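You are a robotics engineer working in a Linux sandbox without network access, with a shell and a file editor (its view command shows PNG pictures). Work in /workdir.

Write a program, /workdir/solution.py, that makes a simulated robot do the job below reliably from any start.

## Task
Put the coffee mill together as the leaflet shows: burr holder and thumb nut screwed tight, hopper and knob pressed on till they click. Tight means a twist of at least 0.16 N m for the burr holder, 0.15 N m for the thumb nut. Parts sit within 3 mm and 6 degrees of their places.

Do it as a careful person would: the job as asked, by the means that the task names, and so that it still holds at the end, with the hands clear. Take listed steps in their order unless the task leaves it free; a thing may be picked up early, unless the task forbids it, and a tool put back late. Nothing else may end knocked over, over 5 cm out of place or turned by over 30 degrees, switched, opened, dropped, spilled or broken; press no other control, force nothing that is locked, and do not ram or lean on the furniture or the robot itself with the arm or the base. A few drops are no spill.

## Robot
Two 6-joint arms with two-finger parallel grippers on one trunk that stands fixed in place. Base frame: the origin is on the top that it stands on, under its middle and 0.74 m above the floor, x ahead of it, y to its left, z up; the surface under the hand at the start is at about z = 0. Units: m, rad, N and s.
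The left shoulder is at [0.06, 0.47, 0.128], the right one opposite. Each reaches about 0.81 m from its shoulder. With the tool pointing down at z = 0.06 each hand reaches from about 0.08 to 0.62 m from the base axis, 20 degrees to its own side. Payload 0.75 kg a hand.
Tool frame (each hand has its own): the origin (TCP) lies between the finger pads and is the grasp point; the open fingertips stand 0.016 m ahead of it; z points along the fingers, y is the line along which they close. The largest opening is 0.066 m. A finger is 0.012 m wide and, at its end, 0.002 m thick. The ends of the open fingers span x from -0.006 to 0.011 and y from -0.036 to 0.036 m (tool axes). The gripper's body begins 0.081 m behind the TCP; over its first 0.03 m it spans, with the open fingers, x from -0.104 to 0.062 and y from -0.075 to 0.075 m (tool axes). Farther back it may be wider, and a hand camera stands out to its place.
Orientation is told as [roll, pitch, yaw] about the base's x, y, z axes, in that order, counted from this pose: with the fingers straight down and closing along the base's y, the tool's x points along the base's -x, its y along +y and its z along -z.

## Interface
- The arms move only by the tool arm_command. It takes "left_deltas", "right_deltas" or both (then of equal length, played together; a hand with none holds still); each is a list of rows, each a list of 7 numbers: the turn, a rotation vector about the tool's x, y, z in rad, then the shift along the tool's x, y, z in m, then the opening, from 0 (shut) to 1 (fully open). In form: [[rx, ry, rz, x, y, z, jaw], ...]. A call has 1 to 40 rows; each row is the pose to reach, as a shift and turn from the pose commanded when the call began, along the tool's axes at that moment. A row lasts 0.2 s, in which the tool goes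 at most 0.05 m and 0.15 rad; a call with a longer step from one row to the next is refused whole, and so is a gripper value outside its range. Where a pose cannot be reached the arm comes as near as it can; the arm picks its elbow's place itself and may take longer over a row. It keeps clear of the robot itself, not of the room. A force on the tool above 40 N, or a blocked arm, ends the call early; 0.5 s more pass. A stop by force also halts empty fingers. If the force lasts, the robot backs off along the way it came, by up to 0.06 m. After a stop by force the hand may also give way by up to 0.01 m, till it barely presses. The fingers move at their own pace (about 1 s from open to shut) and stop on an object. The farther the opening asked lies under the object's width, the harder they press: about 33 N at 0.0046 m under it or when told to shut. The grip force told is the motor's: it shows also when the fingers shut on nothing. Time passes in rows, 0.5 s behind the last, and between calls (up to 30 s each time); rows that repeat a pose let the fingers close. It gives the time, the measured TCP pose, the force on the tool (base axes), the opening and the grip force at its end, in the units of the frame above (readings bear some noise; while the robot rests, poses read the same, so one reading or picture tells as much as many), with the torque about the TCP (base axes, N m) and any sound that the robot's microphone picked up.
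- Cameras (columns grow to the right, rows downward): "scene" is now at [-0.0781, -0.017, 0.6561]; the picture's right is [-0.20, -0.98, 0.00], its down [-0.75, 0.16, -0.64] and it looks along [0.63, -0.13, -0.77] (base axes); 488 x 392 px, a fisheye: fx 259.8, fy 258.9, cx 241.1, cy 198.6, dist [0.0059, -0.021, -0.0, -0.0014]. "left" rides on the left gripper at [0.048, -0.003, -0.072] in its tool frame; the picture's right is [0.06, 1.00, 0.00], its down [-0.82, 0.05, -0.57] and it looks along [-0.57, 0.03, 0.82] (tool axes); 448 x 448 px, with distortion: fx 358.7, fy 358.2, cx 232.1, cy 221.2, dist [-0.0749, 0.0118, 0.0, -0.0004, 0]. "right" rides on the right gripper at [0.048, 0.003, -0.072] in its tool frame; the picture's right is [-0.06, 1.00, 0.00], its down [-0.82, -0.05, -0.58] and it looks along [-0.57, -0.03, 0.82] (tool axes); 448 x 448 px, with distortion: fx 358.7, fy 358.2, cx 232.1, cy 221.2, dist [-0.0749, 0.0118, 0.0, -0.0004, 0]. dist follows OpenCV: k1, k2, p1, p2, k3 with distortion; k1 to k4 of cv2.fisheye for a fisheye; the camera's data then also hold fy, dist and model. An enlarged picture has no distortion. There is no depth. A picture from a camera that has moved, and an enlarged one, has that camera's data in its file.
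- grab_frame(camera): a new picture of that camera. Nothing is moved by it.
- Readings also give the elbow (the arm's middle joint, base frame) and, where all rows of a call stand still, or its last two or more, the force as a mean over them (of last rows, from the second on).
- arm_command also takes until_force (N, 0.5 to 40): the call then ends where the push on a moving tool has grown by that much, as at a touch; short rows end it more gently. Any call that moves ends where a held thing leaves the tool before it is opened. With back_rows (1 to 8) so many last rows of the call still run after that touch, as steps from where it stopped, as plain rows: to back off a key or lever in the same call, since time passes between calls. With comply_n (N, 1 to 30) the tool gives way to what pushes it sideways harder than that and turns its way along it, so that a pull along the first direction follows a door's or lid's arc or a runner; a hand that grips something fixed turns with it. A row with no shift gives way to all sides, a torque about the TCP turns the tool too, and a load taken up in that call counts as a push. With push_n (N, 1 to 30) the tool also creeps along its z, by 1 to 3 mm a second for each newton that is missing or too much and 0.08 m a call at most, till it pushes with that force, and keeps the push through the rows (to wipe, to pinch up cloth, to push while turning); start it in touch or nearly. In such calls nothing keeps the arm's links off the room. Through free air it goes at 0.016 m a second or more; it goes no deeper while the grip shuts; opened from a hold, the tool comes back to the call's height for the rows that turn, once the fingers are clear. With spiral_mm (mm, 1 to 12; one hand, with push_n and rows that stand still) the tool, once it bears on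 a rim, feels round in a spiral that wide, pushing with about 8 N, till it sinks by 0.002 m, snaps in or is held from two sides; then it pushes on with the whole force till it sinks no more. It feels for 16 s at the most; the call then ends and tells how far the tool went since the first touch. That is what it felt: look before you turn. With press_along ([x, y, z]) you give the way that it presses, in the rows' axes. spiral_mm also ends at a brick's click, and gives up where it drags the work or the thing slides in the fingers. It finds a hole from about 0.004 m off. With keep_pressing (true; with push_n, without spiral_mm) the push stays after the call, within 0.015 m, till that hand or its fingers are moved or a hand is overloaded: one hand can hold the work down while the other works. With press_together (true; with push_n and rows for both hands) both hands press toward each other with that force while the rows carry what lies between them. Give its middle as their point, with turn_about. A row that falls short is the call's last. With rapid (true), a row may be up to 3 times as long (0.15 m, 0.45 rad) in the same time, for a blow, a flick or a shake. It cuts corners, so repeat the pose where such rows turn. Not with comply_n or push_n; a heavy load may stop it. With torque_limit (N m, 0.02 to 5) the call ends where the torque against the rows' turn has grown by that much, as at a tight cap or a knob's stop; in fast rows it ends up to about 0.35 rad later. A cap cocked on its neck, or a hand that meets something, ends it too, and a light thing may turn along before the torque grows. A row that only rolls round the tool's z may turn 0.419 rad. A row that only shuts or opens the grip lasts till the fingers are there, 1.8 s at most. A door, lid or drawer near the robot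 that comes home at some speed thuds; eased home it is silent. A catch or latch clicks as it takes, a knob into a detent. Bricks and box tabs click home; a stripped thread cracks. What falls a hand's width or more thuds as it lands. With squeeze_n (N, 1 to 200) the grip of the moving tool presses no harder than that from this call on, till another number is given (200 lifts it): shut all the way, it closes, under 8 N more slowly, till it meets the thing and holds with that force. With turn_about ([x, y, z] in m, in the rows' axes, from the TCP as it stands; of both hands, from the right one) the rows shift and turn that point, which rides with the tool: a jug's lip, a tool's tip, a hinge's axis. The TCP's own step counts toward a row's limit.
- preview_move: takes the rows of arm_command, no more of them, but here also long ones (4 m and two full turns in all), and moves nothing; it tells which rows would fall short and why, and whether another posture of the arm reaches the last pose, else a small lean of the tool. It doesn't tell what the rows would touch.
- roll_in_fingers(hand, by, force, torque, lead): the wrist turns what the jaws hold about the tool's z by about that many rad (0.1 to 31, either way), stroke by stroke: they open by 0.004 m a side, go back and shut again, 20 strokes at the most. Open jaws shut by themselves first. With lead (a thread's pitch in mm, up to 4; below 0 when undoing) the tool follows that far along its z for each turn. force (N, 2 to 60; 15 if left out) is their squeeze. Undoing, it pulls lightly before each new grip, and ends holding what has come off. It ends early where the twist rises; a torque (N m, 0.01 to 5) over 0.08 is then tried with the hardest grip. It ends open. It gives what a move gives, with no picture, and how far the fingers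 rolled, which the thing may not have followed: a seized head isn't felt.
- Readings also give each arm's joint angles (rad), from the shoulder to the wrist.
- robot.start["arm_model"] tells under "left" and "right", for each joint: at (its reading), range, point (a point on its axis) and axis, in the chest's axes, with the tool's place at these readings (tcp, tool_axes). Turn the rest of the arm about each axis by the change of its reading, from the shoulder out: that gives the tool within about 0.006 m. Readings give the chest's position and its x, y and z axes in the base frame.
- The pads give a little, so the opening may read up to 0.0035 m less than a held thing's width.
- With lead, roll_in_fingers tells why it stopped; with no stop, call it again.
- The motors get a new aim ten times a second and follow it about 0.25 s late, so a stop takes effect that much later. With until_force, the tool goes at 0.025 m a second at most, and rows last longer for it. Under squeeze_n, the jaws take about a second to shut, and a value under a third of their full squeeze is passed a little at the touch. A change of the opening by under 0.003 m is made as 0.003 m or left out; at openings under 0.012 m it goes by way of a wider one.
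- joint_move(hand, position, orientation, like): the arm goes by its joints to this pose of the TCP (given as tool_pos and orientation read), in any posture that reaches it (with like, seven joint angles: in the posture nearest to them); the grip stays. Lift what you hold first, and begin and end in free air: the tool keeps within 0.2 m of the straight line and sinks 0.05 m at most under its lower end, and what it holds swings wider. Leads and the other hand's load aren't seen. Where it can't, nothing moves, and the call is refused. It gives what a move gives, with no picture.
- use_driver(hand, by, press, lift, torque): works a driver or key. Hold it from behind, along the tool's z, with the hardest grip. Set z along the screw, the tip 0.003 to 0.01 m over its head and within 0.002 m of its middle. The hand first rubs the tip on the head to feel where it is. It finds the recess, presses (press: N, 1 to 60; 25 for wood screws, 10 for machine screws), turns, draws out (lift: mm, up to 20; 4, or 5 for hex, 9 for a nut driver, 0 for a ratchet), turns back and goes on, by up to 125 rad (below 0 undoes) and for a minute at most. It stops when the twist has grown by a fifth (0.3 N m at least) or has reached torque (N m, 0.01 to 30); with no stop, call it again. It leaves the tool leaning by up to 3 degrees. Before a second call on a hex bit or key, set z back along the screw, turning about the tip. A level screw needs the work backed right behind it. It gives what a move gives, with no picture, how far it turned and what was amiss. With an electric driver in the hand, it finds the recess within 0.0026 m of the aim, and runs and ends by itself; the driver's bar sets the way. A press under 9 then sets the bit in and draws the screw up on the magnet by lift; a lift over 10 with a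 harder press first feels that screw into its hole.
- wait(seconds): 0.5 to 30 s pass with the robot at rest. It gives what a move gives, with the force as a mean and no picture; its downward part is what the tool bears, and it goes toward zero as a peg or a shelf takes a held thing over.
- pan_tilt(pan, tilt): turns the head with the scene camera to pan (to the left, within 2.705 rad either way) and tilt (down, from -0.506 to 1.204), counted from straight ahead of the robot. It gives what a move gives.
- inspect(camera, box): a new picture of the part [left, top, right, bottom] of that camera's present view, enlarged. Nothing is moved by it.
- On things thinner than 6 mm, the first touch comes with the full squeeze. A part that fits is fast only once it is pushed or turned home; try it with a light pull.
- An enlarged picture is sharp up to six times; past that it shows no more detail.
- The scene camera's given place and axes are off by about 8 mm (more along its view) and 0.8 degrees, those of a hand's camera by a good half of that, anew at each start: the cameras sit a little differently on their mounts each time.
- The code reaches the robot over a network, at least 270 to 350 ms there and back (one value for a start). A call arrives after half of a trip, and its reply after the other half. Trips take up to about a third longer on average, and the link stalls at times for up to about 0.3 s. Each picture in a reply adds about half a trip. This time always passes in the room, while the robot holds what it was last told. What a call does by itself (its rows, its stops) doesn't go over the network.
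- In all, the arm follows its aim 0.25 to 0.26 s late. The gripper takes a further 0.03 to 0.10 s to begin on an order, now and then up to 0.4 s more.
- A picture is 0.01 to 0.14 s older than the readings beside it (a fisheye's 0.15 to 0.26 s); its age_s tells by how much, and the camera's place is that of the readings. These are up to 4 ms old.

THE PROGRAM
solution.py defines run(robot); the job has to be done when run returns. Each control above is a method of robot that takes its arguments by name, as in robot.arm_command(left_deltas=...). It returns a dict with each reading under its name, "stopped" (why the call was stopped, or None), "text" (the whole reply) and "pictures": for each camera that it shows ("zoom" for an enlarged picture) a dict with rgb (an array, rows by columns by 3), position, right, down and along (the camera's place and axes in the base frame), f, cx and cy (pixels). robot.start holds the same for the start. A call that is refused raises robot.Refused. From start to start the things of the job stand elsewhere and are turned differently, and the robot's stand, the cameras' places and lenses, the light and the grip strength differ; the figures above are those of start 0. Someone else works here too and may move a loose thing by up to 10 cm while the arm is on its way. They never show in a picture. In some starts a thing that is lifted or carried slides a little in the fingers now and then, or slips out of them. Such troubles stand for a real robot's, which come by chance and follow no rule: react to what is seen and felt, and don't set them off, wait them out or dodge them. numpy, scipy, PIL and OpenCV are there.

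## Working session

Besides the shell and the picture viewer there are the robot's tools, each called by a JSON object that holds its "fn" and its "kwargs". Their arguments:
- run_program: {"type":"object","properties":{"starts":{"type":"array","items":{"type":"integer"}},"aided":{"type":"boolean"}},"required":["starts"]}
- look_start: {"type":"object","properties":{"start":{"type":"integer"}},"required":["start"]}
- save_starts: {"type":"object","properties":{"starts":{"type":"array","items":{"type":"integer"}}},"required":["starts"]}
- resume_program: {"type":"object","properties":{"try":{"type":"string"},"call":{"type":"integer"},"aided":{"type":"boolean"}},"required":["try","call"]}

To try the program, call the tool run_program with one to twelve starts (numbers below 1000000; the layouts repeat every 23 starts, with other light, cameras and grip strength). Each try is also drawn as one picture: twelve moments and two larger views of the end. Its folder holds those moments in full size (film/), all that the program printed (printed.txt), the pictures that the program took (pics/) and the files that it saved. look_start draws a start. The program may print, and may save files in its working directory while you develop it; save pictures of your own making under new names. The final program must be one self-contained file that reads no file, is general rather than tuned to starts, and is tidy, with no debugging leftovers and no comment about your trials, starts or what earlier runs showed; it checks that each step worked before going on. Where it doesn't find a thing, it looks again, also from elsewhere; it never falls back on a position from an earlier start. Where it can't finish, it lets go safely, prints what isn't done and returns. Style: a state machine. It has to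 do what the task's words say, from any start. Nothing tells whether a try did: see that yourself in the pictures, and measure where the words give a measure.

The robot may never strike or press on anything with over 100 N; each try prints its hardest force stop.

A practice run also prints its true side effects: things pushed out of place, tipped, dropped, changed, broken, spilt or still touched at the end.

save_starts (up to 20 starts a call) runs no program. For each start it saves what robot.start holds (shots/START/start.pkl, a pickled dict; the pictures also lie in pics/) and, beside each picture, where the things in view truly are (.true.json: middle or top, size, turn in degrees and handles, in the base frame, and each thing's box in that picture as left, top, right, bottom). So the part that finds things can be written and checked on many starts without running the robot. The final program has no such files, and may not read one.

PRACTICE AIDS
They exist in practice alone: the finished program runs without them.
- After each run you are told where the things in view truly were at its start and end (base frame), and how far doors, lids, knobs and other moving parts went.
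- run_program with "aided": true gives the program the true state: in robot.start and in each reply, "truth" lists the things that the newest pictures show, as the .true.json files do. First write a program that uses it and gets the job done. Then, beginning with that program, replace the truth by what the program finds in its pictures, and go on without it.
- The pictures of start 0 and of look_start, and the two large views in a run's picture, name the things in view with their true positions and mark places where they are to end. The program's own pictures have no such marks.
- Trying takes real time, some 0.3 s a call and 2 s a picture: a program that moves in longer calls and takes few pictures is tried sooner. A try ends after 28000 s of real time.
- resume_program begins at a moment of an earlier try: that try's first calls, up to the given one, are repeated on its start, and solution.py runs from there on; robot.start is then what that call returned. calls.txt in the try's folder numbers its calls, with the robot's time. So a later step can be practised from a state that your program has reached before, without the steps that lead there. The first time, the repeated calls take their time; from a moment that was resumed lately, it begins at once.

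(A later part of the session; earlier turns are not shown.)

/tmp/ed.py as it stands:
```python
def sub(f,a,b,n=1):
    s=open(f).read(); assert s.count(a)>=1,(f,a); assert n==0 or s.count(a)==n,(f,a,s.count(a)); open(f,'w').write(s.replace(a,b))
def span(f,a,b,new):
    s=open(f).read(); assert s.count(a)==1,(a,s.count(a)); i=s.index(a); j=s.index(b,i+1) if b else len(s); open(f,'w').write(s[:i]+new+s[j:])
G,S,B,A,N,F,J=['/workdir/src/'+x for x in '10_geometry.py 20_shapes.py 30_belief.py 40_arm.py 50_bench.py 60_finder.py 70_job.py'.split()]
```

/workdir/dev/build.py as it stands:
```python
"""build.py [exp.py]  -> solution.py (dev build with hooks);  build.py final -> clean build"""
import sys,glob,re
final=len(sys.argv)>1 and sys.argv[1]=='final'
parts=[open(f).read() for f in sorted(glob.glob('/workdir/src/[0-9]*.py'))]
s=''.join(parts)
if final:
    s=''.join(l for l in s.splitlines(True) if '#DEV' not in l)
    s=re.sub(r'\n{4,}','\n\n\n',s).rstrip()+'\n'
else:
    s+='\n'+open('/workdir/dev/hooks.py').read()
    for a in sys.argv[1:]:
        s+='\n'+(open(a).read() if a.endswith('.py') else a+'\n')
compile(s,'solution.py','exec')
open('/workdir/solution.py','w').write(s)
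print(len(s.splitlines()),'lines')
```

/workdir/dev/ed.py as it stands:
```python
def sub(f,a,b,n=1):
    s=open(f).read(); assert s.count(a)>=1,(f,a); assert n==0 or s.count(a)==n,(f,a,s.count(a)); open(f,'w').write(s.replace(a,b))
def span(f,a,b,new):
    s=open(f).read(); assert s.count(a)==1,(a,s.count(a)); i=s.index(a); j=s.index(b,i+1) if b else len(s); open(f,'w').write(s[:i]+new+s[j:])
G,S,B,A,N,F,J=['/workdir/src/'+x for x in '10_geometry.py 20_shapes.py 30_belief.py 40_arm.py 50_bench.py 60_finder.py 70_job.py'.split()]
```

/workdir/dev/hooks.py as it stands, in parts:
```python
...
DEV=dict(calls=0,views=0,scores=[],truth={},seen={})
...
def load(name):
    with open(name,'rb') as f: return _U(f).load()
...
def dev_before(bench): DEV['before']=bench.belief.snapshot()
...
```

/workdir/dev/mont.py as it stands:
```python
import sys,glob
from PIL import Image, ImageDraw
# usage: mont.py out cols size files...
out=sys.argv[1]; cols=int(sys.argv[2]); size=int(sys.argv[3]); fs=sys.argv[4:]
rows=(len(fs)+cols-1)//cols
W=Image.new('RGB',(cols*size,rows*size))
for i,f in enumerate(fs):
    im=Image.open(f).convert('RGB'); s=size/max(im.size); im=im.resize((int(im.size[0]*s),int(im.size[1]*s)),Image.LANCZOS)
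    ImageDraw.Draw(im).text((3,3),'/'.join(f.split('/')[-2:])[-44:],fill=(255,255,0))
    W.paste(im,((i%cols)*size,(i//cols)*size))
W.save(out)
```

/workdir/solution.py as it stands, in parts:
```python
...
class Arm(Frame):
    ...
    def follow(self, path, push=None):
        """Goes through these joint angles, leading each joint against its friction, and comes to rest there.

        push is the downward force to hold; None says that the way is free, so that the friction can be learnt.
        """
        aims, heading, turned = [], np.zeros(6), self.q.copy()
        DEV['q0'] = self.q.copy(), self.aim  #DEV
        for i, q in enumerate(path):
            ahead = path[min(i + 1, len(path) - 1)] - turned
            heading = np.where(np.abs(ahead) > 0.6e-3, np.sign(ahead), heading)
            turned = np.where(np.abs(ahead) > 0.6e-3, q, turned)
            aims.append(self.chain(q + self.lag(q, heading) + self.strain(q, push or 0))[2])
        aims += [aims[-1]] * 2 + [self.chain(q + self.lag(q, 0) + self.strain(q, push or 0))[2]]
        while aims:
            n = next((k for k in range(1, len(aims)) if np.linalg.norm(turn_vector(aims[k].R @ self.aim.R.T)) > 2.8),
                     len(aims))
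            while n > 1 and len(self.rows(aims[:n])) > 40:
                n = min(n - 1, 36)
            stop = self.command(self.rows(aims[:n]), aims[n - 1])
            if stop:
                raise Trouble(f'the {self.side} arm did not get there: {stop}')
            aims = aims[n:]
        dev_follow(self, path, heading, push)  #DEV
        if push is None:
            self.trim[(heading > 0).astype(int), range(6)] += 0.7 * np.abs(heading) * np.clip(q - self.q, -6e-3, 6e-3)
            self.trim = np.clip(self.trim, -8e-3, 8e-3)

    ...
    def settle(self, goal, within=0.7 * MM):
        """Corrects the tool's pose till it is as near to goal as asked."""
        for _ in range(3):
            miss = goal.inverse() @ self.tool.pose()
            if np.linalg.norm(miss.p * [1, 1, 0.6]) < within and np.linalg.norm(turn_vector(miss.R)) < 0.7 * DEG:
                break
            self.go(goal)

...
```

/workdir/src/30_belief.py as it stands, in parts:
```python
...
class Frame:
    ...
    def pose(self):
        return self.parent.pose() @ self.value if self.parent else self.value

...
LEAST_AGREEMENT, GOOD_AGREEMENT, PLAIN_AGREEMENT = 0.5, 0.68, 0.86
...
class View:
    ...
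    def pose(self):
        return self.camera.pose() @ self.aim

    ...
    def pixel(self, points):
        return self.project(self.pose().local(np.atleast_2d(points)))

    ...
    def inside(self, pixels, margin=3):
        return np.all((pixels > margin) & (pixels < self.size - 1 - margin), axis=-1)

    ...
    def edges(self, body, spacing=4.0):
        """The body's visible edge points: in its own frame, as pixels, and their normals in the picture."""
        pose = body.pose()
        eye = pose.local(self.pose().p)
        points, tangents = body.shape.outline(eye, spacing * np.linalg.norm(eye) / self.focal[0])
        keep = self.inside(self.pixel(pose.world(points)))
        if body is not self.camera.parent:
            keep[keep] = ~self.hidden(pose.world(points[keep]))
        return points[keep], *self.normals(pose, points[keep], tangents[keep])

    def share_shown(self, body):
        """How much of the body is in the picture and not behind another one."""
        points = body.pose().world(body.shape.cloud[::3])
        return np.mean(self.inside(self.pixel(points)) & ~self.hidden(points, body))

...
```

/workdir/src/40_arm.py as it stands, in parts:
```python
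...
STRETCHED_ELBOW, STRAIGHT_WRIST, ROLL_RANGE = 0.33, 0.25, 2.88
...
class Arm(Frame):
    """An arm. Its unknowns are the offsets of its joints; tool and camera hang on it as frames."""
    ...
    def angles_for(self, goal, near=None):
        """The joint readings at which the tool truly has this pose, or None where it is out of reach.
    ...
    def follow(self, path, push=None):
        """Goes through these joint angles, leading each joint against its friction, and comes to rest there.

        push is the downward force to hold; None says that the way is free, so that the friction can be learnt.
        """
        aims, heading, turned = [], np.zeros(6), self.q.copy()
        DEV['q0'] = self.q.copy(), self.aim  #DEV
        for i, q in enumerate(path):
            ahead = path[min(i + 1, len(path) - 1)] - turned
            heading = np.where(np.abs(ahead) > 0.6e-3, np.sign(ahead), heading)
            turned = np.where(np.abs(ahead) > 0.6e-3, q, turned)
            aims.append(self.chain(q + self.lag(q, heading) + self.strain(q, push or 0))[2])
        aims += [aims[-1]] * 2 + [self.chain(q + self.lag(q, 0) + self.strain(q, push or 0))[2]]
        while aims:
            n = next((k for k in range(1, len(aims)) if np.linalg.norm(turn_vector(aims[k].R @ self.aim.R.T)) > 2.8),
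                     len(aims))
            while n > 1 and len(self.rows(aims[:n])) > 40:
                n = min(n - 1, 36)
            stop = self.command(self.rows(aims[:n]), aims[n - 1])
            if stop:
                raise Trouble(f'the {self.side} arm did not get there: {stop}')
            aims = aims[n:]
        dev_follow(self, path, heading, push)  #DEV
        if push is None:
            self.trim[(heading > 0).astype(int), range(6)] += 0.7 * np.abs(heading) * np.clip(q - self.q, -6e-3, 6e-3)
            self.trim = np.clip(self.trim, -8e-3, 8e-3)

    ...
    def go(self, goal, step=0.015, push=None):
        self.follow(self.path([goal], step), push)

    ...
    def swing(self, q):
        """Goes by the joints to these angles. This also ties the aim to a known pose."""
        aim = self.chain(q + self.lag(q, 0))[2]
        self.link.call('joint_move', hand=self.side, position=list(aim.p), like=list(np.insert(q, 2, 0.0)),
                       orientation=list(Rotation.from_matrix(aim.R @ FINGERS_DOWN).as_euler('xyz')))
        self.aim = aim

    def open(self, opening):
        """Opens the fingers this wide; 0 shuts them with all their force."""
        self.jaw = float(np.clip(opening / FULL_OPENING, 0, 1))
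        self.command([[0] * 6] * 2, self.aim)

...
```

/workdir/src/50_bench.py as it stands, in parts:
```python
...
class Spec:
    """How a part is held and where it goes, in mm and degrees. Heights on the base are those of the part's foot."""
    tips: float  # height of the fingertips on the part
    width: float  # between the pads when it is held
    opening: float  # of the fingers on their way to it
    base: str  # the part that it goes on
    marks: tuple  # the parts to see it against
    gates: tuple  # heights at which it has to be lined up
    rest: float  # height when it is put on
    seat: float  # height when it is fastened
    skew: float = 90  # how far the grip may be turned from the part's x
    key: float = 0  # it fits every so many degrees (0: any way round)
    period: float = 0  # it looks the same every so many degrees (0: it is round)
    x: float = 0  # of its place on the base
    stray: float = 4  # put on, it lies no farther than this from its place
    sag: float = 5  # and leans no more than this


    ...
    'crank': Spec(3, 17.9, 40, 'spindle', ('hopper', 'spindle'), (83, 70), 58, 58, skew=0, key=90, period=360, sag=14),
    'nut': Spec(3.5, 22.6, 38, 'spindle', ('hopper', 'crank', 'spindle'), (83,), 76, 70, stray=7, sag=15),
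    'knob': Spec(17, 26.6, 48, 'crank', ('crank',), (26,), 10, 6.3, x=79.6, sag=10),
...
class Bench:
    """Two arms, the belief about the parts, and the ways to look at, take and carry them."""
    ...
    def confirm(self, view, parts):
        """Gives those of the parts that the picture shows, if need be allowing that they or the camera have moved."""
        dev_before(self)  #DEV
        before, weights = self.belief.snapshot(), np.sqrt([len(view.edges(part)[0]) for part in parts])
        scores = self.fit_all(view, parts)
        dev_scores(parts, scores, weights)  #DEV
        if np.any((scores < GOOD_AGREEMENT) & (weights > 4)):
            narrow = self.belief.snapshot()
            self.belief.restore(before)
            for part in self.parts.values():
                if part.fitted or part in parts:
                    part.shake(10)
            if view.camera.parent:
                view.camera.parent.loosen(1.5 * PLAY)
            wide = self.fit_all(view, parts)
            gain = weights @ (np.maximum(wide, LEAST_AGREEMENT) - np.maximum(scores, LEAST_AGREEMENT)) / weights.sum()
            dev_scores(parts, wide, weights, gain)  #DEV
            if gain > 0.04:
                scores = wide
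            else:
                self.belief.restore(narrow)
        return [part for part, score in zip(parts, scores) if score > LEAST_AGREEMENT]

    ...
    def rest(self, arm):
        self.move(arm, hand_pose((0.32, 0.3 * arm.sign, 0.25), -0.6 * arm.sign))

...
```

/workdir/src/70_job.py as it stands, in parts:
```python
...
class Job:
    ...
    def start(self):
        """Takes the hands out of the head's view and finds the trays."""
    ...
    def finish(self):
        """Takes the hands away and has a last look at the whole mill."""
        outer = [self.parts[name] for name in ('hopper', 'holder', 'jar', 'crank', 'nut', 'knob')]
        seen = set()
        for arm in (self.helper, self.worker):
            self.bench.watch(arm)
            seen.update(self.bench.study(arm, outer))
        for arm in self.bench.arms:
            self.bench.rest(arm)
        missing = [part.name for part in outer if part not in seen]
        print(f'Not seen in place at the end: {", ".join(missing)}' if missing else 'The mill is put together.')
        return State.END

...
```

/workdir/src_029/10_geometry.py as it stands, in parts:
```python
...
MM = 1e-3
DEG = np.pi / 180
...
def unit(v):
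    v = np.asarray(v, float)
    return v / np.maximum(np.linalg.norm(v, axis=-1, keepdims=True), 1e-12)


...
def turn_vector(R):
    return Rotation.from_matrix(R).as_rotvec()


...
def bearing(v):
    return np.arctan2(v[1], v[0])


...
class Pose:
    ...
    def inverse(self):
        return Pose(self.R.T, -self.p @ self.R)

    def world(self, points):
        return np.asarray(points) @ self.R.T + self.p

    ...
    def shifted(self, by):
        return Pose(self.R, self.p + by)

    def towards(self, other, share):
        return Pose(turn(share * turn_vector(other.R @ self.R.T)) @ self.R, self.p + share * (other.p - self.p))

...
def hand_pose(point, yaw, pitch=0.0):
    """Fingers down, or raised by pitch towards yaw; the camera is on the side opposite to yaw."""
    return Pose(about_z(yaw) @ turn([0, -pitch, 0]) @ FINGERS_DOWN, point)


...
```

```bash
cd /workdir; grep -n -B22 -A6 "TROUBLE the crank does not sit" runs/030_start26/log.txt | cut -c1-220; grep -n -B14 -A6 "TROUBLE the crank does not go" runs/030_start26/log.txt | cut -c1-220; grep -n -B14 -A3 "TROUBLE the nut is not on" runs/030_start35/log.txt | cut -c1-220
```

```text
250-[306  685.8] line_up 86 [0.9, -0.3, 85.2] lean [-0.3, -0.1] yaw -179.8 want 180
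251-[311  694.6]     v121_l hopper:0.79 spindle:0.80 crank:0.88
252-[312  694.6]     v122_r hopper:0.90 spindle:0.00/0 crank:0.95
253-[312  694.6] line_up 86 [-0.4, 0.3, 86.5] lean [0.2, -0.3] yaw 180.0 want 180
254-[314  698.8]     v123_l hopper:0.81 spindle:0.74 crank:0.87
255-[314  698.8] lower 80.0 [0.2, -0.2, 79.2] lean [-0.1, 0.0] yaw -179.9 F [-0.8, -0.7, -2.0] T [0.11, -0.01, -0.01]
256-[319  706.5]     v124_l hopper:0.79 spindle:0.69 crank:0.86
257-[320  706.5]     v125_r hopper:0.93 spindle:0.00/1 crank:0.94
258-[320  706.5] line_up 73 [-0.3, 0.7, 73.3] lean [0.1, -0.2] yaw -179.9 want 180
259-[324  713.5]     v126_l hopper:0.79 spindle:0.72 crank:0.85
260-[325  713.5]     v127_r hopper:0.92 spindle:0.00/6 crank:0.95
261-[325  713.5] line_up 73 [0.0, 0.1, 72.7] lean [-0.0, 0.0] yaw 180.0 want 180
262-[327  717.5]     v128_l hopper:0.78 spindle:0.61/74 crank:0.85 | hopper:0.78 spindle:0.71 crank:0.83 gain 0.01
263-[327  717.5] lower 67.8 [-0.2, 0.4, 70.3] lean [-0.1, -0.1] yaw -179.6 F [-1.1, -0.4, -1.7] T [0.11, -0.01, -0.01]
264-[329  726.2]     v129_l hopper:0.78 spindle:0.69 crank:0.80
265-[329  726.2] lower 62.7 [-0.6, 0.9, 64.8] lean [0.0, -0.3] yaw -179.8 F [-0.5, 1.6, -0.3] T [0.05, -0.02, 0.0]
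266-[331  729.6]     v130_l hopper:0.74 spindle:0.66/37 crank:0.74 | hopper:0.79 spindle:0.83 crank:0.75 gain 0.05!
267-[331  729.6] lower 57.5 [-2.4, -3.3, 57.7] lean [-2.1, -4.1] yaw 179.2 F [0.3, 6.1, 5.6] T [-0.16, 0.0, 0.03]
268-[334  742.0] STATE CHECK crank right cpu 208
269-[335  742.0]     v131_l hopper:0.82 spindle:0.00/47 crank:0.82 | hopper:0.82 spindle:0.59 crank:0.72 gain -0.03
270-[336  742.0]     v132_r hopper:0.94 spindle:0.00/20 crank:0.76 | hopper:0.92 spindle:0.57 crank:0.84 gain 0.03
271-[337  742.0] SEATING crank False [-2.8, -4.0, 58.8] lean [-9.5, -4.7] yaw 179.4
272:[337  742.0] TROUBLE the crank does not sit right
273-[337  742.0] STATE PREPARE crank right cpu 222
274-[337  742.0] STATE PICK crank right cpu 223
275-[337  742.0] travel right 1 1.0 [154.9, 4.4, 217.0] lean [-0.0, 0.0] yaw -41.1
276-[340  765.9]     v133_r spin(crank):0/0.65/-0.00 
277-[342  768.3]     v134_r crank:0.87
278-[344  772.1]     v135_r crank:0.80
292-[371  840.4]     v143_l hopper:0.77 spindle:0.67/96 crank:0.86 | hopper:0.75 spindle:0.74 crank:0.86 gain 0.01
293-[372  840.4]     v144_r hopper:0.93 spindle:0.00/70 crank:0.86 | hopper:0.93 spindle:0.54 crank:0.86 gain 0.01
294-[372  840.4] line_up 86 [0.1, 0.4, 86.0] lean [0.3, 0.1] yaw 0.4 want 0
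295-[374  852.0]     v145_l hopper:0.79 spindle:0.60/91 crank:0.85 | hopper:0.73 spindle:0.77 crank:0.86 gain 0.01
296-[374  852.0] lower 80.0 [-0.1, 0.4, 79.9] lean [0.0, -0.1] yaw 0.4 F [0.5, 7.6, 2.8] T [-0.14, 0.03, 0.03]
297-[376  858.9]     v146_l hopper:0.74 spindle:0.63/80 crank:0.84 | hopper:0.77 spindle:0.76 crank:0.84 gain 0.04
298-[377  858.9]     v147_r hopper:0.93 spindle:0.59/55 crank:0.81 | hopper:0.92 spindle:0.63 crank:0.79 gain -0.00
299-[377  858.9] line_up 73 [0.0, 0.4, 72.7] lean [0.0, -0.1] yaw -0.3 want 0
300-[379  870.8]     v148_l hopper:0.77 spindle:0.67/63 crank:0.89 | hopper:0.72 spindle:0.74 crank:0.88 gain -0.01
301-[379  870.8] lower 67.8 [0.3, -0.4, 67.4] lean [-0.1, 0.0] yaw 0.2 F [0.6, 2.6, 0.3] T [-0.12, 0.07, -0.01]
302-[381  877.5]     v149_l hopper:0.76 spindle:0.60/63 crank:0.87 | hopper:0.74 spindle:0.60 crank:0.87 gain -0.01
303-[381  877.5] lower 62.7 [0.8, -0.0, 66.8] lean [-0.2, -0.5] yaw -0.2 F [-0.4, -3.9, -0.8] T [0.13, -0.01, 0.05]
304-[383  884.5]     v150_l hopper:0.71 spindle:0.60/62 crank:0.86 | hopper:0.73 spindle:0.76 crank:0.85 gain 0.04
305-[383  884.5] lower 62.7 [0.4, -0.4, 66.4] lean [0.3, -0.3] yaw -0.2 F [-0.4, -3.5, 3.3] T [-0.13, -0.04, -0.03]
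306:[383  884.5] TROUBLE the crank does not go in
307-[383  884.5] STATE RECOVER crank right cpu 287
308-[385  893.5] STATE INSERT crank right cpu 287
309-[386  893.5]     v151_l hopper:0.76 spindle:0.88 crank:0.85
310-[387  893.5]     v152_r hopper:0.93 spindle:0.00/84 crank:0.84 | hopper:0.92 spindle:0.62 crank:0.81 gain 0.01
311-[390  904.4]     v153_l hopper:0.78 spindle:0.77 crank:0.74
312-[391  904.4]     v154_r hopper:0.93 spindle:0.56/73 crank:0.80 | hopper:0.93 spindle:0.62 crank:0.81 gain 0.02
325-[411 1007.1]     v158_l nut:0.86
326-[413 1009.5]     v159_l nut:0.90
327-[415 1012.1]     v160_l nut:0.91
328-[418 1017.6] miss grip left [0.2  0.37 0.2 ] [ 0.09 -0.11 -0.1 ] F [-0.9, 2.9, -1.6] T [-0.12, -0.05, -0.01]
329-[419 1019.0] width nut 0.0226 33.3
330-[422 1026.7] stroke False 6.17 5.61 F [1.5, -3.0, 1.8] T [0.24, 0.0, 0.03]
331-[427 1034.8]     v161_r hopper:0.96 crank:0.64/188 spindle:0.00/1 nut:0.66/22 | hopper:0.99 crank:0.73 spindle:0.00 nut:0.67 gain 0.05!
332-[428 1034.8]     v162_l hopper:0.90 crank:0.73 spindle:0.00/2 nut:0.00/166 | hopper:0.90 crank:0.83 spindle:0.00 nut:0.00 gain 0.03
333-[428 1034.8] regrip [-3.4, -2.6, 80.7] lean [-0.8, -1.1] yaw 83.0
334-[430 1050.0] miss grip left [ 0.09 -0.14  0.07] [-0.15  0.05 -0.01] F [0.3, -2.0, -0.2] T [-0.03, -0.03, 0.01]
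335-[431 1051.6] width nut 0.0224 32.9
336-[434 1059.5] stroke False 10.66 5.49 F [1.4, 1.1, -0.4] T [0.24, -0.02, 0.03]
337-[439 1067.7]     v163_r hopper:0.98 crank:0.64/229 spindle:0.00/4 nut:0.00/12 | hopper:0.99 crank:0.70 spindle:0.00 nut:0.00 gain 0.03
338-[440 1067.7]     v164_l hopper:0.90 crank:0.74 spindle:0.00/2 nut:0.00/158 | hopper:0.88 crank:0.83 spindle:0.00 nut:0.00 gain 0.02
339:[440 1067.7] TROUBLE the nut is not on its thread
340-[440 1067.7] STATE RECOVER nut left cpu 361
341-[444 1082.7] STATE CHECK nut left cpu 361
342-[445 1082.7]     v165_r hopper:0.96 crank:0.60/301 spindle:0.00/8 nut:0.00/42 | hopper:0.94 crank:0.59 spindle:0.00 nut:0.89 gain 0.06!
```

```bash
cd /workdir; cp -r src src_030; cat dev/x_arm.py; cat dev/lib.py; python3 - <<'E'
import pickle,json,glob,numpy as np
s=pickle.load(open('shots/0/start.pkl','rb'))
print(np.round(s['arm_model']['left']['range'],2).tolist())
rows={}
for k in range(23):
    f=glob.glob(f'shots/{k}/pics/*scene*.true.json')[0]
    d=json.load(open(f)); d=d if isinstance(d,list) else d.get('things',d)
    for t in d:
        rows.setdefault(t['name'],[]).append(t)
print(rows['coffee mill jar'][0])
for n,v in rows.items():
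    c=np.array([t.get('centre',t.get('top',[0,0,0])) for t in v]); print(n,len(v),c.min(0).round(2),c.max(0).round(2),v[0].get('size'))
E
```

```text
def run(robot):
    DEV['robot']=robot
    b=Bench(robot); arm=b.arms[1]
    for a in b.arms: a.swing(a.q)
    b.rest(b.arms[0]); arm.go(hand_pose((0.16,0,0.2),0.0),0.03)
    fmt=lambda v:' '.join(f'{x:6.1f}' for x in v)
    def cmd(tag,aims):
        arm.command(arm.rows(aims),aims[-1]); qa=arm.solve(arm.aim,arm.q)
        print(tag,f"{arm.link.reply['t']:6.1f}",'p',fmt((arm.read.p-p0)*1e3),'| q',fmt((arm.q-q0)*1e3),'| aim-q',fmt((qa-arm.q)*1e3))
    p0,q0,a0=arm.read.p,arm.q.copy(),arm.aim
    for i in range(8): cmd('zero',[a0]*2)
    for i in range(6):
        cmd('up  ',[a0.shifted(0.02*UP)]*3); cmd('down',[a0.shifted(-0.02*UP)]*3)
    for i in range(14): cmd('step',[a0.shifted((-0.02-0.0005*i)*UP)]*2)
    qa=arm.solve(a0,q0)
    for i in range(5):
        cmd('mid ',[a0]*3)
        cmd('sh+ ',[arm.chain(qa+[0,0.018,0,0,0,0])[2]]*3)
    for i in range(5):
        arm.swing(q0); print('swing',fmt((arm.read.p-p0)*1e3),'| q',fmt((arm.q-q0)*1e3))
    for i in range(4):
        arm.link.call('wait',seconds=2); print('wait',fmt((arm.read.p-p0)*1e3),'| q',fmt((arm.q-q0)*1e3))
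import glob,pickle,json,sys
exec(''.join(open(f).read() for f in sorted(glob.glob('/workdir/src/[1-8]*.py'))),globals())
exec(open('/workdir/dev/hooks.py').read(),globals())
[[-3.05, 3.05], [-1.82, 1.22], [0.0, 0.0], [0.03, 3.11], [-3.05, 3.05], [-1.83, 2.2], [-3.05, 3.05]]
{'name': 'coffee mill jar', 'centre': [0.342, -0.188, 0.036], 'size': [0.06, 0.06, 0.072], 'yaw': 24.0, 'tilt': 0, 'foot_top_z': [0.0, 0.072], 'box': [258, 203, 279, 230]}
coffee mill jar 23 [ 0.28 -0.29  0.04] [ 0.37 -0.02  0.04] [0.06, 0.06, 0.072]
mill spindle 23 [ 0.35 -0.43  0.04] [ 0.4  -0.16  0.04] [0.025, 0.025, 0.083]
ring burr 23 [0.36 0.02 0.02] [0.39 0.24 0.02] [0.049, 0.039, 0.022]
mill crank 23 [ 0.27 -0.5   0.02] [ 0.3  -0.21  0.02] [0.1, 0.022, 0.026]
burr holder 23 [ 0.25 -0.04  0.02] [0.33 0.16 0.02] [0.058, 0.058, 0.029]
mill hopper 23 [ 0.35 -0.52  0.03] [ 0.39 -0.25  0.03] [0.058, 0.058, 0.05]
thumb nut 23 [ 0.33 -0.06  0.01] [0.41 0.16 0.01] [0.024, 0.024, 0.018]
crank knob 23 [0.27 0.05 0.02] [0.31 0.25 0.02] [0.028, 0.028, 0.033]
dish tray 46 [ 0.3  -0.49  0.01] [0.35 0.2  0.01] [0.18, 0.18, 0.012]
leaflet 23 [ 0.56 -0.34  0.13] [0.61 0.05 0.13] [0.42, 0.193, 0.265]
checked tea towel 18 [0.31 0.39 0.02] [0.31 0.6  0.02] None
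```

```bash
cd /workdir; python3 - <<'E'
exec(open('dev/ed.py').read())
sub(B,"""        keep = self.inside(self.pixel(pose.world(points)))
        if body""","""        foreshortened = np.linalg.norm(np.cross(tangents, unit(points - eye)), axis=1)
        keep = self.inside(self.pixel(pose.world(points))) & (np.diff(np.ceil(np.cumsum(foreshortened)), prepend=0) > 0)
        if body""")
sub(N,"""        dev_before(self)  #DEV
""","""        dev_before(self)  #DEV
        parts = [part for part in parts if len(view.edges(part)[0]) > 45 or view.share_shown(part) > 0.7]
""")
sub(N,"if np.any((scores < GOOD_AGREEMENT) & (weights > 4)):","if np.any(scores < GOOD_AGREEMENT):")
sub(N,"stray: float = 4 ","stray: float = 7 ")
sub(N,"(83,), 76, 70, stray=7, sag=15)","(83,), 76, 70, sag=15)")
sub(J,"('hopper', 'holder', 'jar', 'crank', 'nut', 'knob')","('hopper', 'holder', 'crank', 'nut', 'knob')")
E
cat > dev/x_arm2.py <<'E'
_rows=Arm.rows
def rows2(self,aims):
    rows,last=[],self.aim
    for aim in aims:
        n=int(max(np.linalg.norm(aim.p-last.p)/DEV['pace'],np.linalg.norm(turn_vector(aim.R@last.R.T))/0.145))
        for k in range(n+1):
            step=self.aim.inverse()@last.towards(aim,(k+1)/(n+1)); rows.append([*turn_vector(step.R),*step.p])
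        last=aim
    return rows
Arm.rows=rows2
def run(robot):
    DEV['robot']=robot; DEV['pace']=0.048
    b=Bench(robot); rng=np.random.default_rng(1)
    for a in b.arms: a.swing(a.q)
    for a in b.arms: b.rest(a)
    for arm in b.arms:
        base=hand_pose((0.16,0,0.13),0.0); DEV['pace']=0.048
        arm.go(base,0.03)
        for _ in range(6): arm.go(base.shifted(rng.uniform(-4,4,3)*MM))
        res={}
        for rep in range(2):
          for pace in (0.048,0.003,0.0012):
            DEV['pace']=pace
            for i in range(10):
                g=base.shifted(rng.uniform(-1.5,1.5,3)*MM); t0=arm.link.reply['t']
                arm.go(g); res.setdefault(pace,[]).append([*(arm.tool.pose().p-g.p)*1e3,arm.link.reply['t']-t0])
        for p,r in res.items(): print(arm.side,p,'mean',np.mean(r,0),'sd',np.std(r,0))
        DEV['pace']=0.048; b.rest(arm)
E
python3 dev/build.py dev/x_arm2.py
```

```text
1870 lines
```

{"fn": "run_program", "kwargs": {"starts": [36,26]}}

```text
start 36: the program ran to its end; ended at 384 s after 140 calls; force stops 0; side effects: none; picture: runs/032_start36/film.png
truly, at the start (base frame, m): coffee mill jar middle [0.334, -0.035, 0.036], turned 61.0 degrees; mill spindle middle [0.402, -0.262, 0.045], turned 74.0 degrees; ring burr middle [0.392, 0.243, 0.015], turned 120.0 degrees; mill crank middle [0.304, -0.287, 0.017], turned -102.0 degrees; burr holder middle [0.304, 0.16, 0.019], turned 90.0 degrees; mill hopper middle [0.374, -0.348, 0.029], turned 74.0 degrees; thumb nut middle [0.394, 0.156, 0.013], turned 90.0 degrees; crank knob middle [0.302, 0.25, 0.021], turned 90.0 degrees; leaflet middle [0.596, 0.053, 0.133], turned -88.0 degrees; dish tray middle [0.347, 0.201, 0.006], turned -90.0 degrees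; dish tray middle [0.345, -0.298, 0.006], turned -106.0 degrees; checked tea towel middle [0.309, 0.594, 0.021], its own corners [[0.298, 0.599, 0.001], [0.382, 0.661, 0.001], [0.266, 0.684, 0.001], [0.289, 0.428, 0.001]], 29% lying open
truly, at the end (base frame, m): coffee mill jar middle [0.334, -0.035, 0.036], turned 61.0 degrees; mill spindle middle [0.402, -0.262, 0.045], turned 74.0 degrees; ring burr middle [0.392, 0.243, 0.015], turned 120.0 degrees; mill crank middle [0.304, -0.287, 0.017], turned -102.0 degrees; burr holder middle [0.304, 0.16, 0.019], turned 90.0 degrees; mill hopper middle [0.374, -0.348, 0.029], turned 74.0 degrees; thumb nut middle [0.394, 0.156, 0.013], turned 90.0 degrees; crank knob middle [0.302, 0.25, 0.021], turned 90.0 degrees; dish tray middle [0.345, -0.298, 0.006], turned -106.0 degrees; dish tray middle [0.347, 0.201, 0.006], turned -90.0 degrees; checked tea towel middle [0.309, 0.594, 0.021], its own corners [[0.298, 0.599, 0.001], [0.382, 0.661, 0.001], [0.266, 0.684, 0.001], [0.289, 0.428, 0.001]], 29% lying open; leaflet middle [0.596, 0.053, 0.133], turned -88.0 degrees
left 0.048 mean [ 0.05  0.06 -0.09  1.61] sd [0.68 1.01 0.85 0.04]
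left 0.003 mean [ 0.14  0.18 -0.21  2.48] sd [0.62 0.46 1.31 0.23]
left 0.0012 mean [-0.15 -0.12  0.07  3.91] sd [0.49 0.5  1.06 0.6 ]
right 0.048 mean [-0.19 -0.11  0.02  1.61] sd [0.72 0.67 1.08 0.03]
right 0.003 mean [0.08 0.11 0.2  2.66] sd [0.72 0.66 1.27 0.49]
right 0.0012 mean [ 0.06  0.11 -0.16  4.21] sd [0.75 0.59 1.07 1.07]

start 26: the program ran to its end; ended at 398 s after 140 calls; force stops 0; side effects: none; picture: runs/032_start26/film.png
truly, at the start (base frame, m): coffee mill jar middle [0.296, -0.023, 0.036], turned 143.0 degrees; mill spindle middle [0.377, -0.165, 0.045], turned 84.0 degrees; ring burr middle [0.376, 0.209, 0.015], turned 117.0 degrees; mill crank middle [0.286, -0.207, 0.017], turned -92.0 degrees; burr holder middle [0.285, 0.129, 0.019], turned 87.0 degrees; mill hopper middle [0.366, -0.255, 0.029], turned 84.0 degrees; thumb nut middle [0.375, 0.121, 0.013], turned 87.0 degrees; crank knob middle [0.286, 0.219, 0.021], turned 87.0 degrees; leaflet middle [0.559, 0.021, 0.133], turned -96.0 degrees; dish tray middle [0.328, -0.211, 0.006], turned -96.0 degrees; dish tray middle [0.329, 0.169, 0.006], turned -93.0 degrees
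truly, at the end (base frame, m): coffee mill jar middle [0.296, -0.023, 0.036], turned 143.0 degrees; mill spindle middle [0.377, -0.165, 0.045], turned 84.0 degrees; ring burr middle [0.376, 0.209, 0.015], turned 117.0 degrees; mill crank middle [0.286, -0.207, 0.017], turned -92.0 degrees; burr holder middle [0.285, 0.129, 0.019], turned 87.0 degrees; mill hopper middle [0.366, -0.255, 0.029], turned 84.0 degrees; thumb nut middle [0.375, 0.121, 0.013], turned 87.0 degrees; crank knob middle [0.286, 0.219, 0.021], turned 87.0 degrees; dish tray middle [0.328, -0.211, 0.006], turned -96.0 degrees; dish tray middle [0.329, 0.169, 0.006], turned -93.0 degrees; checked tea towel middle [0.309, 0.594, 0.021], its own corners [[0.298, 0.599, 0.001], [0.382, 0.661, 0.001], [0.266, 0.684, 0.001], [0.289, 0.428, 0.001]], 29% lying open; leaflet middle [0.559, 0.021, 0.133], turned -96.0 degrees
left 0.048 mean [ 0.16  0.1  -0.07  1.63] sd [0.84 0.61 1.36 0.06]
left 0.003 mean [-0.19 -0.04  0.04  2.42] sd [0.48 0.49 1.34 0.3 ]
left 0.0012 mean [-0.07 -0.03 -0.11  4.25] sd [0.4  0.47 1.47 0.56]
right 0.048 mean [-0.17  0.09 -0.2   1.61] sd [0.7  0.65 0.94 0.04]
right 0.003 mean [ 0.33 -0.08  0.01  2.72] sd [0.65 0.78 1.3  0.37]
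right 0.0012 mean [0.04 0.02 0.07 4.48] sd [0.62 0.54 1.05 0.67]
```

```bash
cd /workdir; python3 - <<'E'
s=open('dev/x_arm2.py').read()
s=s.replace("for pace in (0.048,0.003,0.0012):","for pace,gain in ((0.048,0.7),(0.048,0.3),(0.003,0.3),(0.048,0.12)):").replace("DEV['pace']=pace","DEV['pace']=pace; DEV['gain']=gain").replace("res.setdefault(pace,[])","res.setdefault((pace,gain),[])").replace("range(2):","range(3):").replace("DEV['pace']=0.048\n    b=","DEV['pace']=0.048; DEV['gain']=0.7\n    b=")
open('dev/x_arm2.py','w').write(s)
E
python3 dev/build.py dev/x_arm2.py; sed -i "s/+= 0.7 \* np.abs(heading)/+= DEV['gain'] * np.abs(heading)/" solution.py; grep -c "DEV\['gain'\]" solution.py
```

```text
1870 lines
3
```

{"fn": "run_program", "kwargs": {"starts": [36,26], "aided": true}}

```text
start 36: the program ran to its end; ended at 501 s after 260 calls; force stops 0; side effects: none; picture: runs/033_start36/film.png
truly, at the start (base frame, m): coffee mill jar middle [0.334, -0.035, 0.036], turned 61.0 degrees; mill spindle middle [0.402, -0.262, 0.045], turned 74.0 degrees; ring burr middle [0.392, 0.243, 0.015], turned 120.0 degrees; mill crank middle [0.304, -0.287, 0.017], turned -102.0 degrees; burr holder middle [0.304, 0.16, 0.019], turned 90.0 degrees; mill hopper middle [0.374, -0.348, 0.029], turned 74.0 degrees; thumb nut middle [0.394, 0.156, 0.013], turned 90.0 degrees; crank knob middle [0.302, 0.25, 0.021], turned 90.0 degrees; leaflet middle [0.596, 0.053, 0.133], turned -88.0 degrees; dish tray middle [0.347, 0.201, 0.006], turned -90.0 degrees; dish tray middle [0.345, -0.298, 0.006], turned -106.0 degrees; checked tea towel middle [0.309, 0.594, 0.021], its own corners [[0.298, 0.599, 0.001], [0.382, 0.661, 0.001], [0.266, 0.684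, 0.001], [0.289, 0.428, 0.001]], 29% lying open
truly, at the end (base frame, m): coffee mill jar middle [0.334, -0.035, 0.036], turned 61.0 degrees; mill spindle middle [0.402, -0.262, 0.045], turned 74.0 degrees; ring burr middle [0.392, 0.243, 0.015], turned 120.0 degrees; mill crank middle [0.304, -0.287, 0.017], turned -102.0 degrees; burr holder middle [0.304, 0.16, 0.019], turned 90.0 degrees; mill hopper middle [0.374, -0.348, 0.029], turned 74.0 degrees; thumb nut middle [0.394, 0.156, 0.013], turned 90.0 degrees; crank knob middle [0.302, 0.25, 0.021], turned 90.0 degrees; dish tray middle [0.345, -0.298, 0.006], turned -106.0 degrees; dish tray middle [0.347, 0.201, 0.006], turned -90.0 degrees; checked tea towel middle [0.309, 0.594, 0.021], its own corners [[0.298, 0.599, 0.001], [0.382, 0.661, 0.001], [0.266, 0.684, 0.001], [0.289, 0.428, 0.001]], 29% lying open; leaflet middle [0.596, 0.053, 0.133], turned -88.0 degrees
left (0.048, 0.7) mean [ 0.09  0.13 -0.1   1.63] sd [0.8  0.76 1.02 0.05]
left (0.048, 0.3) mean [-0.08 -0.19  0.44  1.62] sd [0.66 0.82 1.01 0.05]
left (0.003, 0.3) mean [-0.04 -0.01 -0.04  2.46] sd [0.57 0.87 1.34 0.32]
left (0.048, 0.12) mean [ 0.15 -0.39  0.24  1.62] sd [0.62 0.8  0.73 0.06]
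right (0.048, 0.7) mean [-0.01  0.07 -0.01  1.63] sd [0.8  0.95 1.54 0.06]
right (0.048, 0.3) mean [-0.01 -0.16 -0.14  1.62] sd [0.59 0.63 1.15 0.06]
right (0.003, 0.3) mean [-0.11 -0.27 -0.03  2.68] sd [0.44 0.71 0.89 0.28]
right (0.048, 0.12) mean [-0.22  0.02  0.16  1.61] sd [0.54 0.62 0.89 0.04]

start 26: the program ran to its end; ended at 500 s after 260 calls; force stops 0; side effects: none; picture: runs/033_start26/film.png
truly, at the start (base frame, m): coffee mill jar middle [0.296, -0.023, 0.036], turned 143.0 degrees; mill spindle middle [0.377, -0.165, 0.045], turned 84.0 degrees; ring burr middle [0.376, 0.209, 0.015], turned 117.0 degrees; mill crank middle [0.286, -0.207, 0.017], turned -92.0 degrees; burr holder middle [0.285, 0.129, 0.019], turned 87.0 degrees; mill hopper middle [0.366, -0.255, 0.029], turned 84.0 degrees; thumb nut middle [0.375, 0.121, 0.013], turned 87.0 degrees; crank knob middle [0.286, 0.219, 0.021], turned 87.0 degrees; leaflet middle [0.559, 0.021, 0.133], turned -96.0 degrees; dish tray middle [0.328, -0.211, 0.006], turned -96.0 degrees; dish tray middle [0.329, 0.169, 0.006], turned -93.0 degrees
truly, at the end (base frame, m): coffee mill jar middle [0.296, -0.023, 0.036], turned 143.0 degrees; mill spindle middle [0.377, -0.165, 0.045], turned 84.0 degrees; ring burr middle [0.376, 0.209, 0.015], turned 117.0 degrees; mill crank middle [0.286, -0.207, 0.017], turned -92.0 degrees; burr holder middle [0.285, 0.129, 0.019], turned 87.0 degrees; mill hopper middle [0.366, -0.255, 0.029], turned 84.0 degrees; thumb nut middle [0.375, 0.121, 0.013], turned 87.0 degrees; crank knob middle [0.286, 0.219, 0.021], turned 87.0 degrees; dish tray middle [0.328, -0.211, 0.006], turned -96.0 degrees; dish tray middle [0.329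, 0.169, 0.006], turned -93.0 degrees; checked tea towel middle [0.309, 0.594, 0.021], its own corners [[0.298, 0.599, 0.001], [0.382, 0.661, 0.001], [0.266, 0.684, 0.001], [0.289, 0.428, 0.001]], 29% lying open; leaflet middle [0.559, 0.021, 0.133], turned -96.0 degrees
left (0.048, 0.7) mean [ 0.08  0.15 -0.16  1.62] sd [0.81 0.61 1.18 0.05]
left (0.048, 0.3) mean [-0.07 -0.05 -0.06  1.62] sd [0.51 0.62 1.   0.05]
left (0.003, 0.3) mean [ 0.13 -0.15  0.09  2.43] sd [0.43 0.65 1.36 0.35]
left (0.048, 0.12) mean [-0.05  0.03 -0.    1.63] sd [0.66 0.53 1.16 0.05]
right (0.048, 0.7) mean [ 0.01 -0.06  0.14  1.62] sd [0.58 0.62 0.98 0.05]
right (0.048, 0.3) mean [-0.08 -0.04 -0.37  1.64] sd [0.6  0.66 0.76 0.06]
right (0.003, 0.3) mean [ 0.19 -0.05  0.17  2.64] sd [0.62 0.65 1.1  0.3 ]
right (0.048, 0.12) mean [ 0.16  0.02 -0.23  1.61] sd [0.64 0.81 1.   0.05]
```

```bash
cd /workdir; python3 - <<'E'
exec(open('dev/ed.py').read())
sub(A,"+= 0.7 * np.abs(heading)","+= 0.4 * np.abs(heading)")
E
cat > dev/t_reach.py <<'E'
exec(open('/workdir/dev/lib.py').read())
job,_=load(sorted(glob.glob('runs/030_start36/cp_*PREPARE_jar.pkl'))[0]); b=job.bench; arm=b.arms[0]
for y in (0.1,0.15,0.2,0.25,0.3):
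  for x in (0.08,0.12,0.16,0.2):
    s=''
    for yaw in range(-180,180,15):
        qs=[arm.angles_for(hand_pose((x,y,z),yaw*DEG,p*DEG)) for p in (-38,0,50) for z in (0.02,0.09)]
        s+='#' if all(q is not None and abs(q[5])<ROLL_RANGE for q in qs) else '.'
    print(x,y,s,round(np.degrees(bearing(np.array([x,y,0])-arm.shoulder))))
E
python3 dev/t_reach.py; ls runs/030_start36/film | head -20
```

```text
0.08 0.1 ######.##########....### -87
0.12 0.1 ######..##########...### -81
0.16 0.1 #######.##########...### -75
0.2 0.1 #######..#########....## -69
0.08 0.15 ######.##########....### -86
0.12 0.15 ######..##########...### -79
0.16 0.15 #######.##########....## -73
0.2 0.15 #######..##########...## -66
0.08 0.2 ######.##########.....## -86
0.12 0.2 ######..##########....## -78
0.16 0.2 #######.##########....## -70
0.2 0.2 #######..##########....# -63
0.08 0.25 ######..#########.....## -85
0.12 0.25 #######.#########......# -75
0.16 0.25 #######..#########.....# -66
0.2 0.25 ########.##########..... -58
0.08 0.3 #####....#######........ -83
0.12 0.3 ######....#######....... -71
0.16 0.3 #######...########...... -60
0.2 0.3 .#######..#########..... -51
00_0s.png
01_40s.png
02_93s.png
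03_159s.png
04_248s.png
05_356s.png
06_548s.png
07_716s.png
08_887s.png
09_1096s.png
10_1281s.png
11_1501s.png
```

```bash
cd /workdir; python3 dev/mont.py /tmp/m.png 2 640 runs/030_start36/film/04_248s.png runs/030_start36/film/10_1281s.png; python3 -c "
from PIL import Image; print(Image.open('/workdir/runs/030_start36/film/04_248s.png').size)"
```

```text
(640, 400)
```

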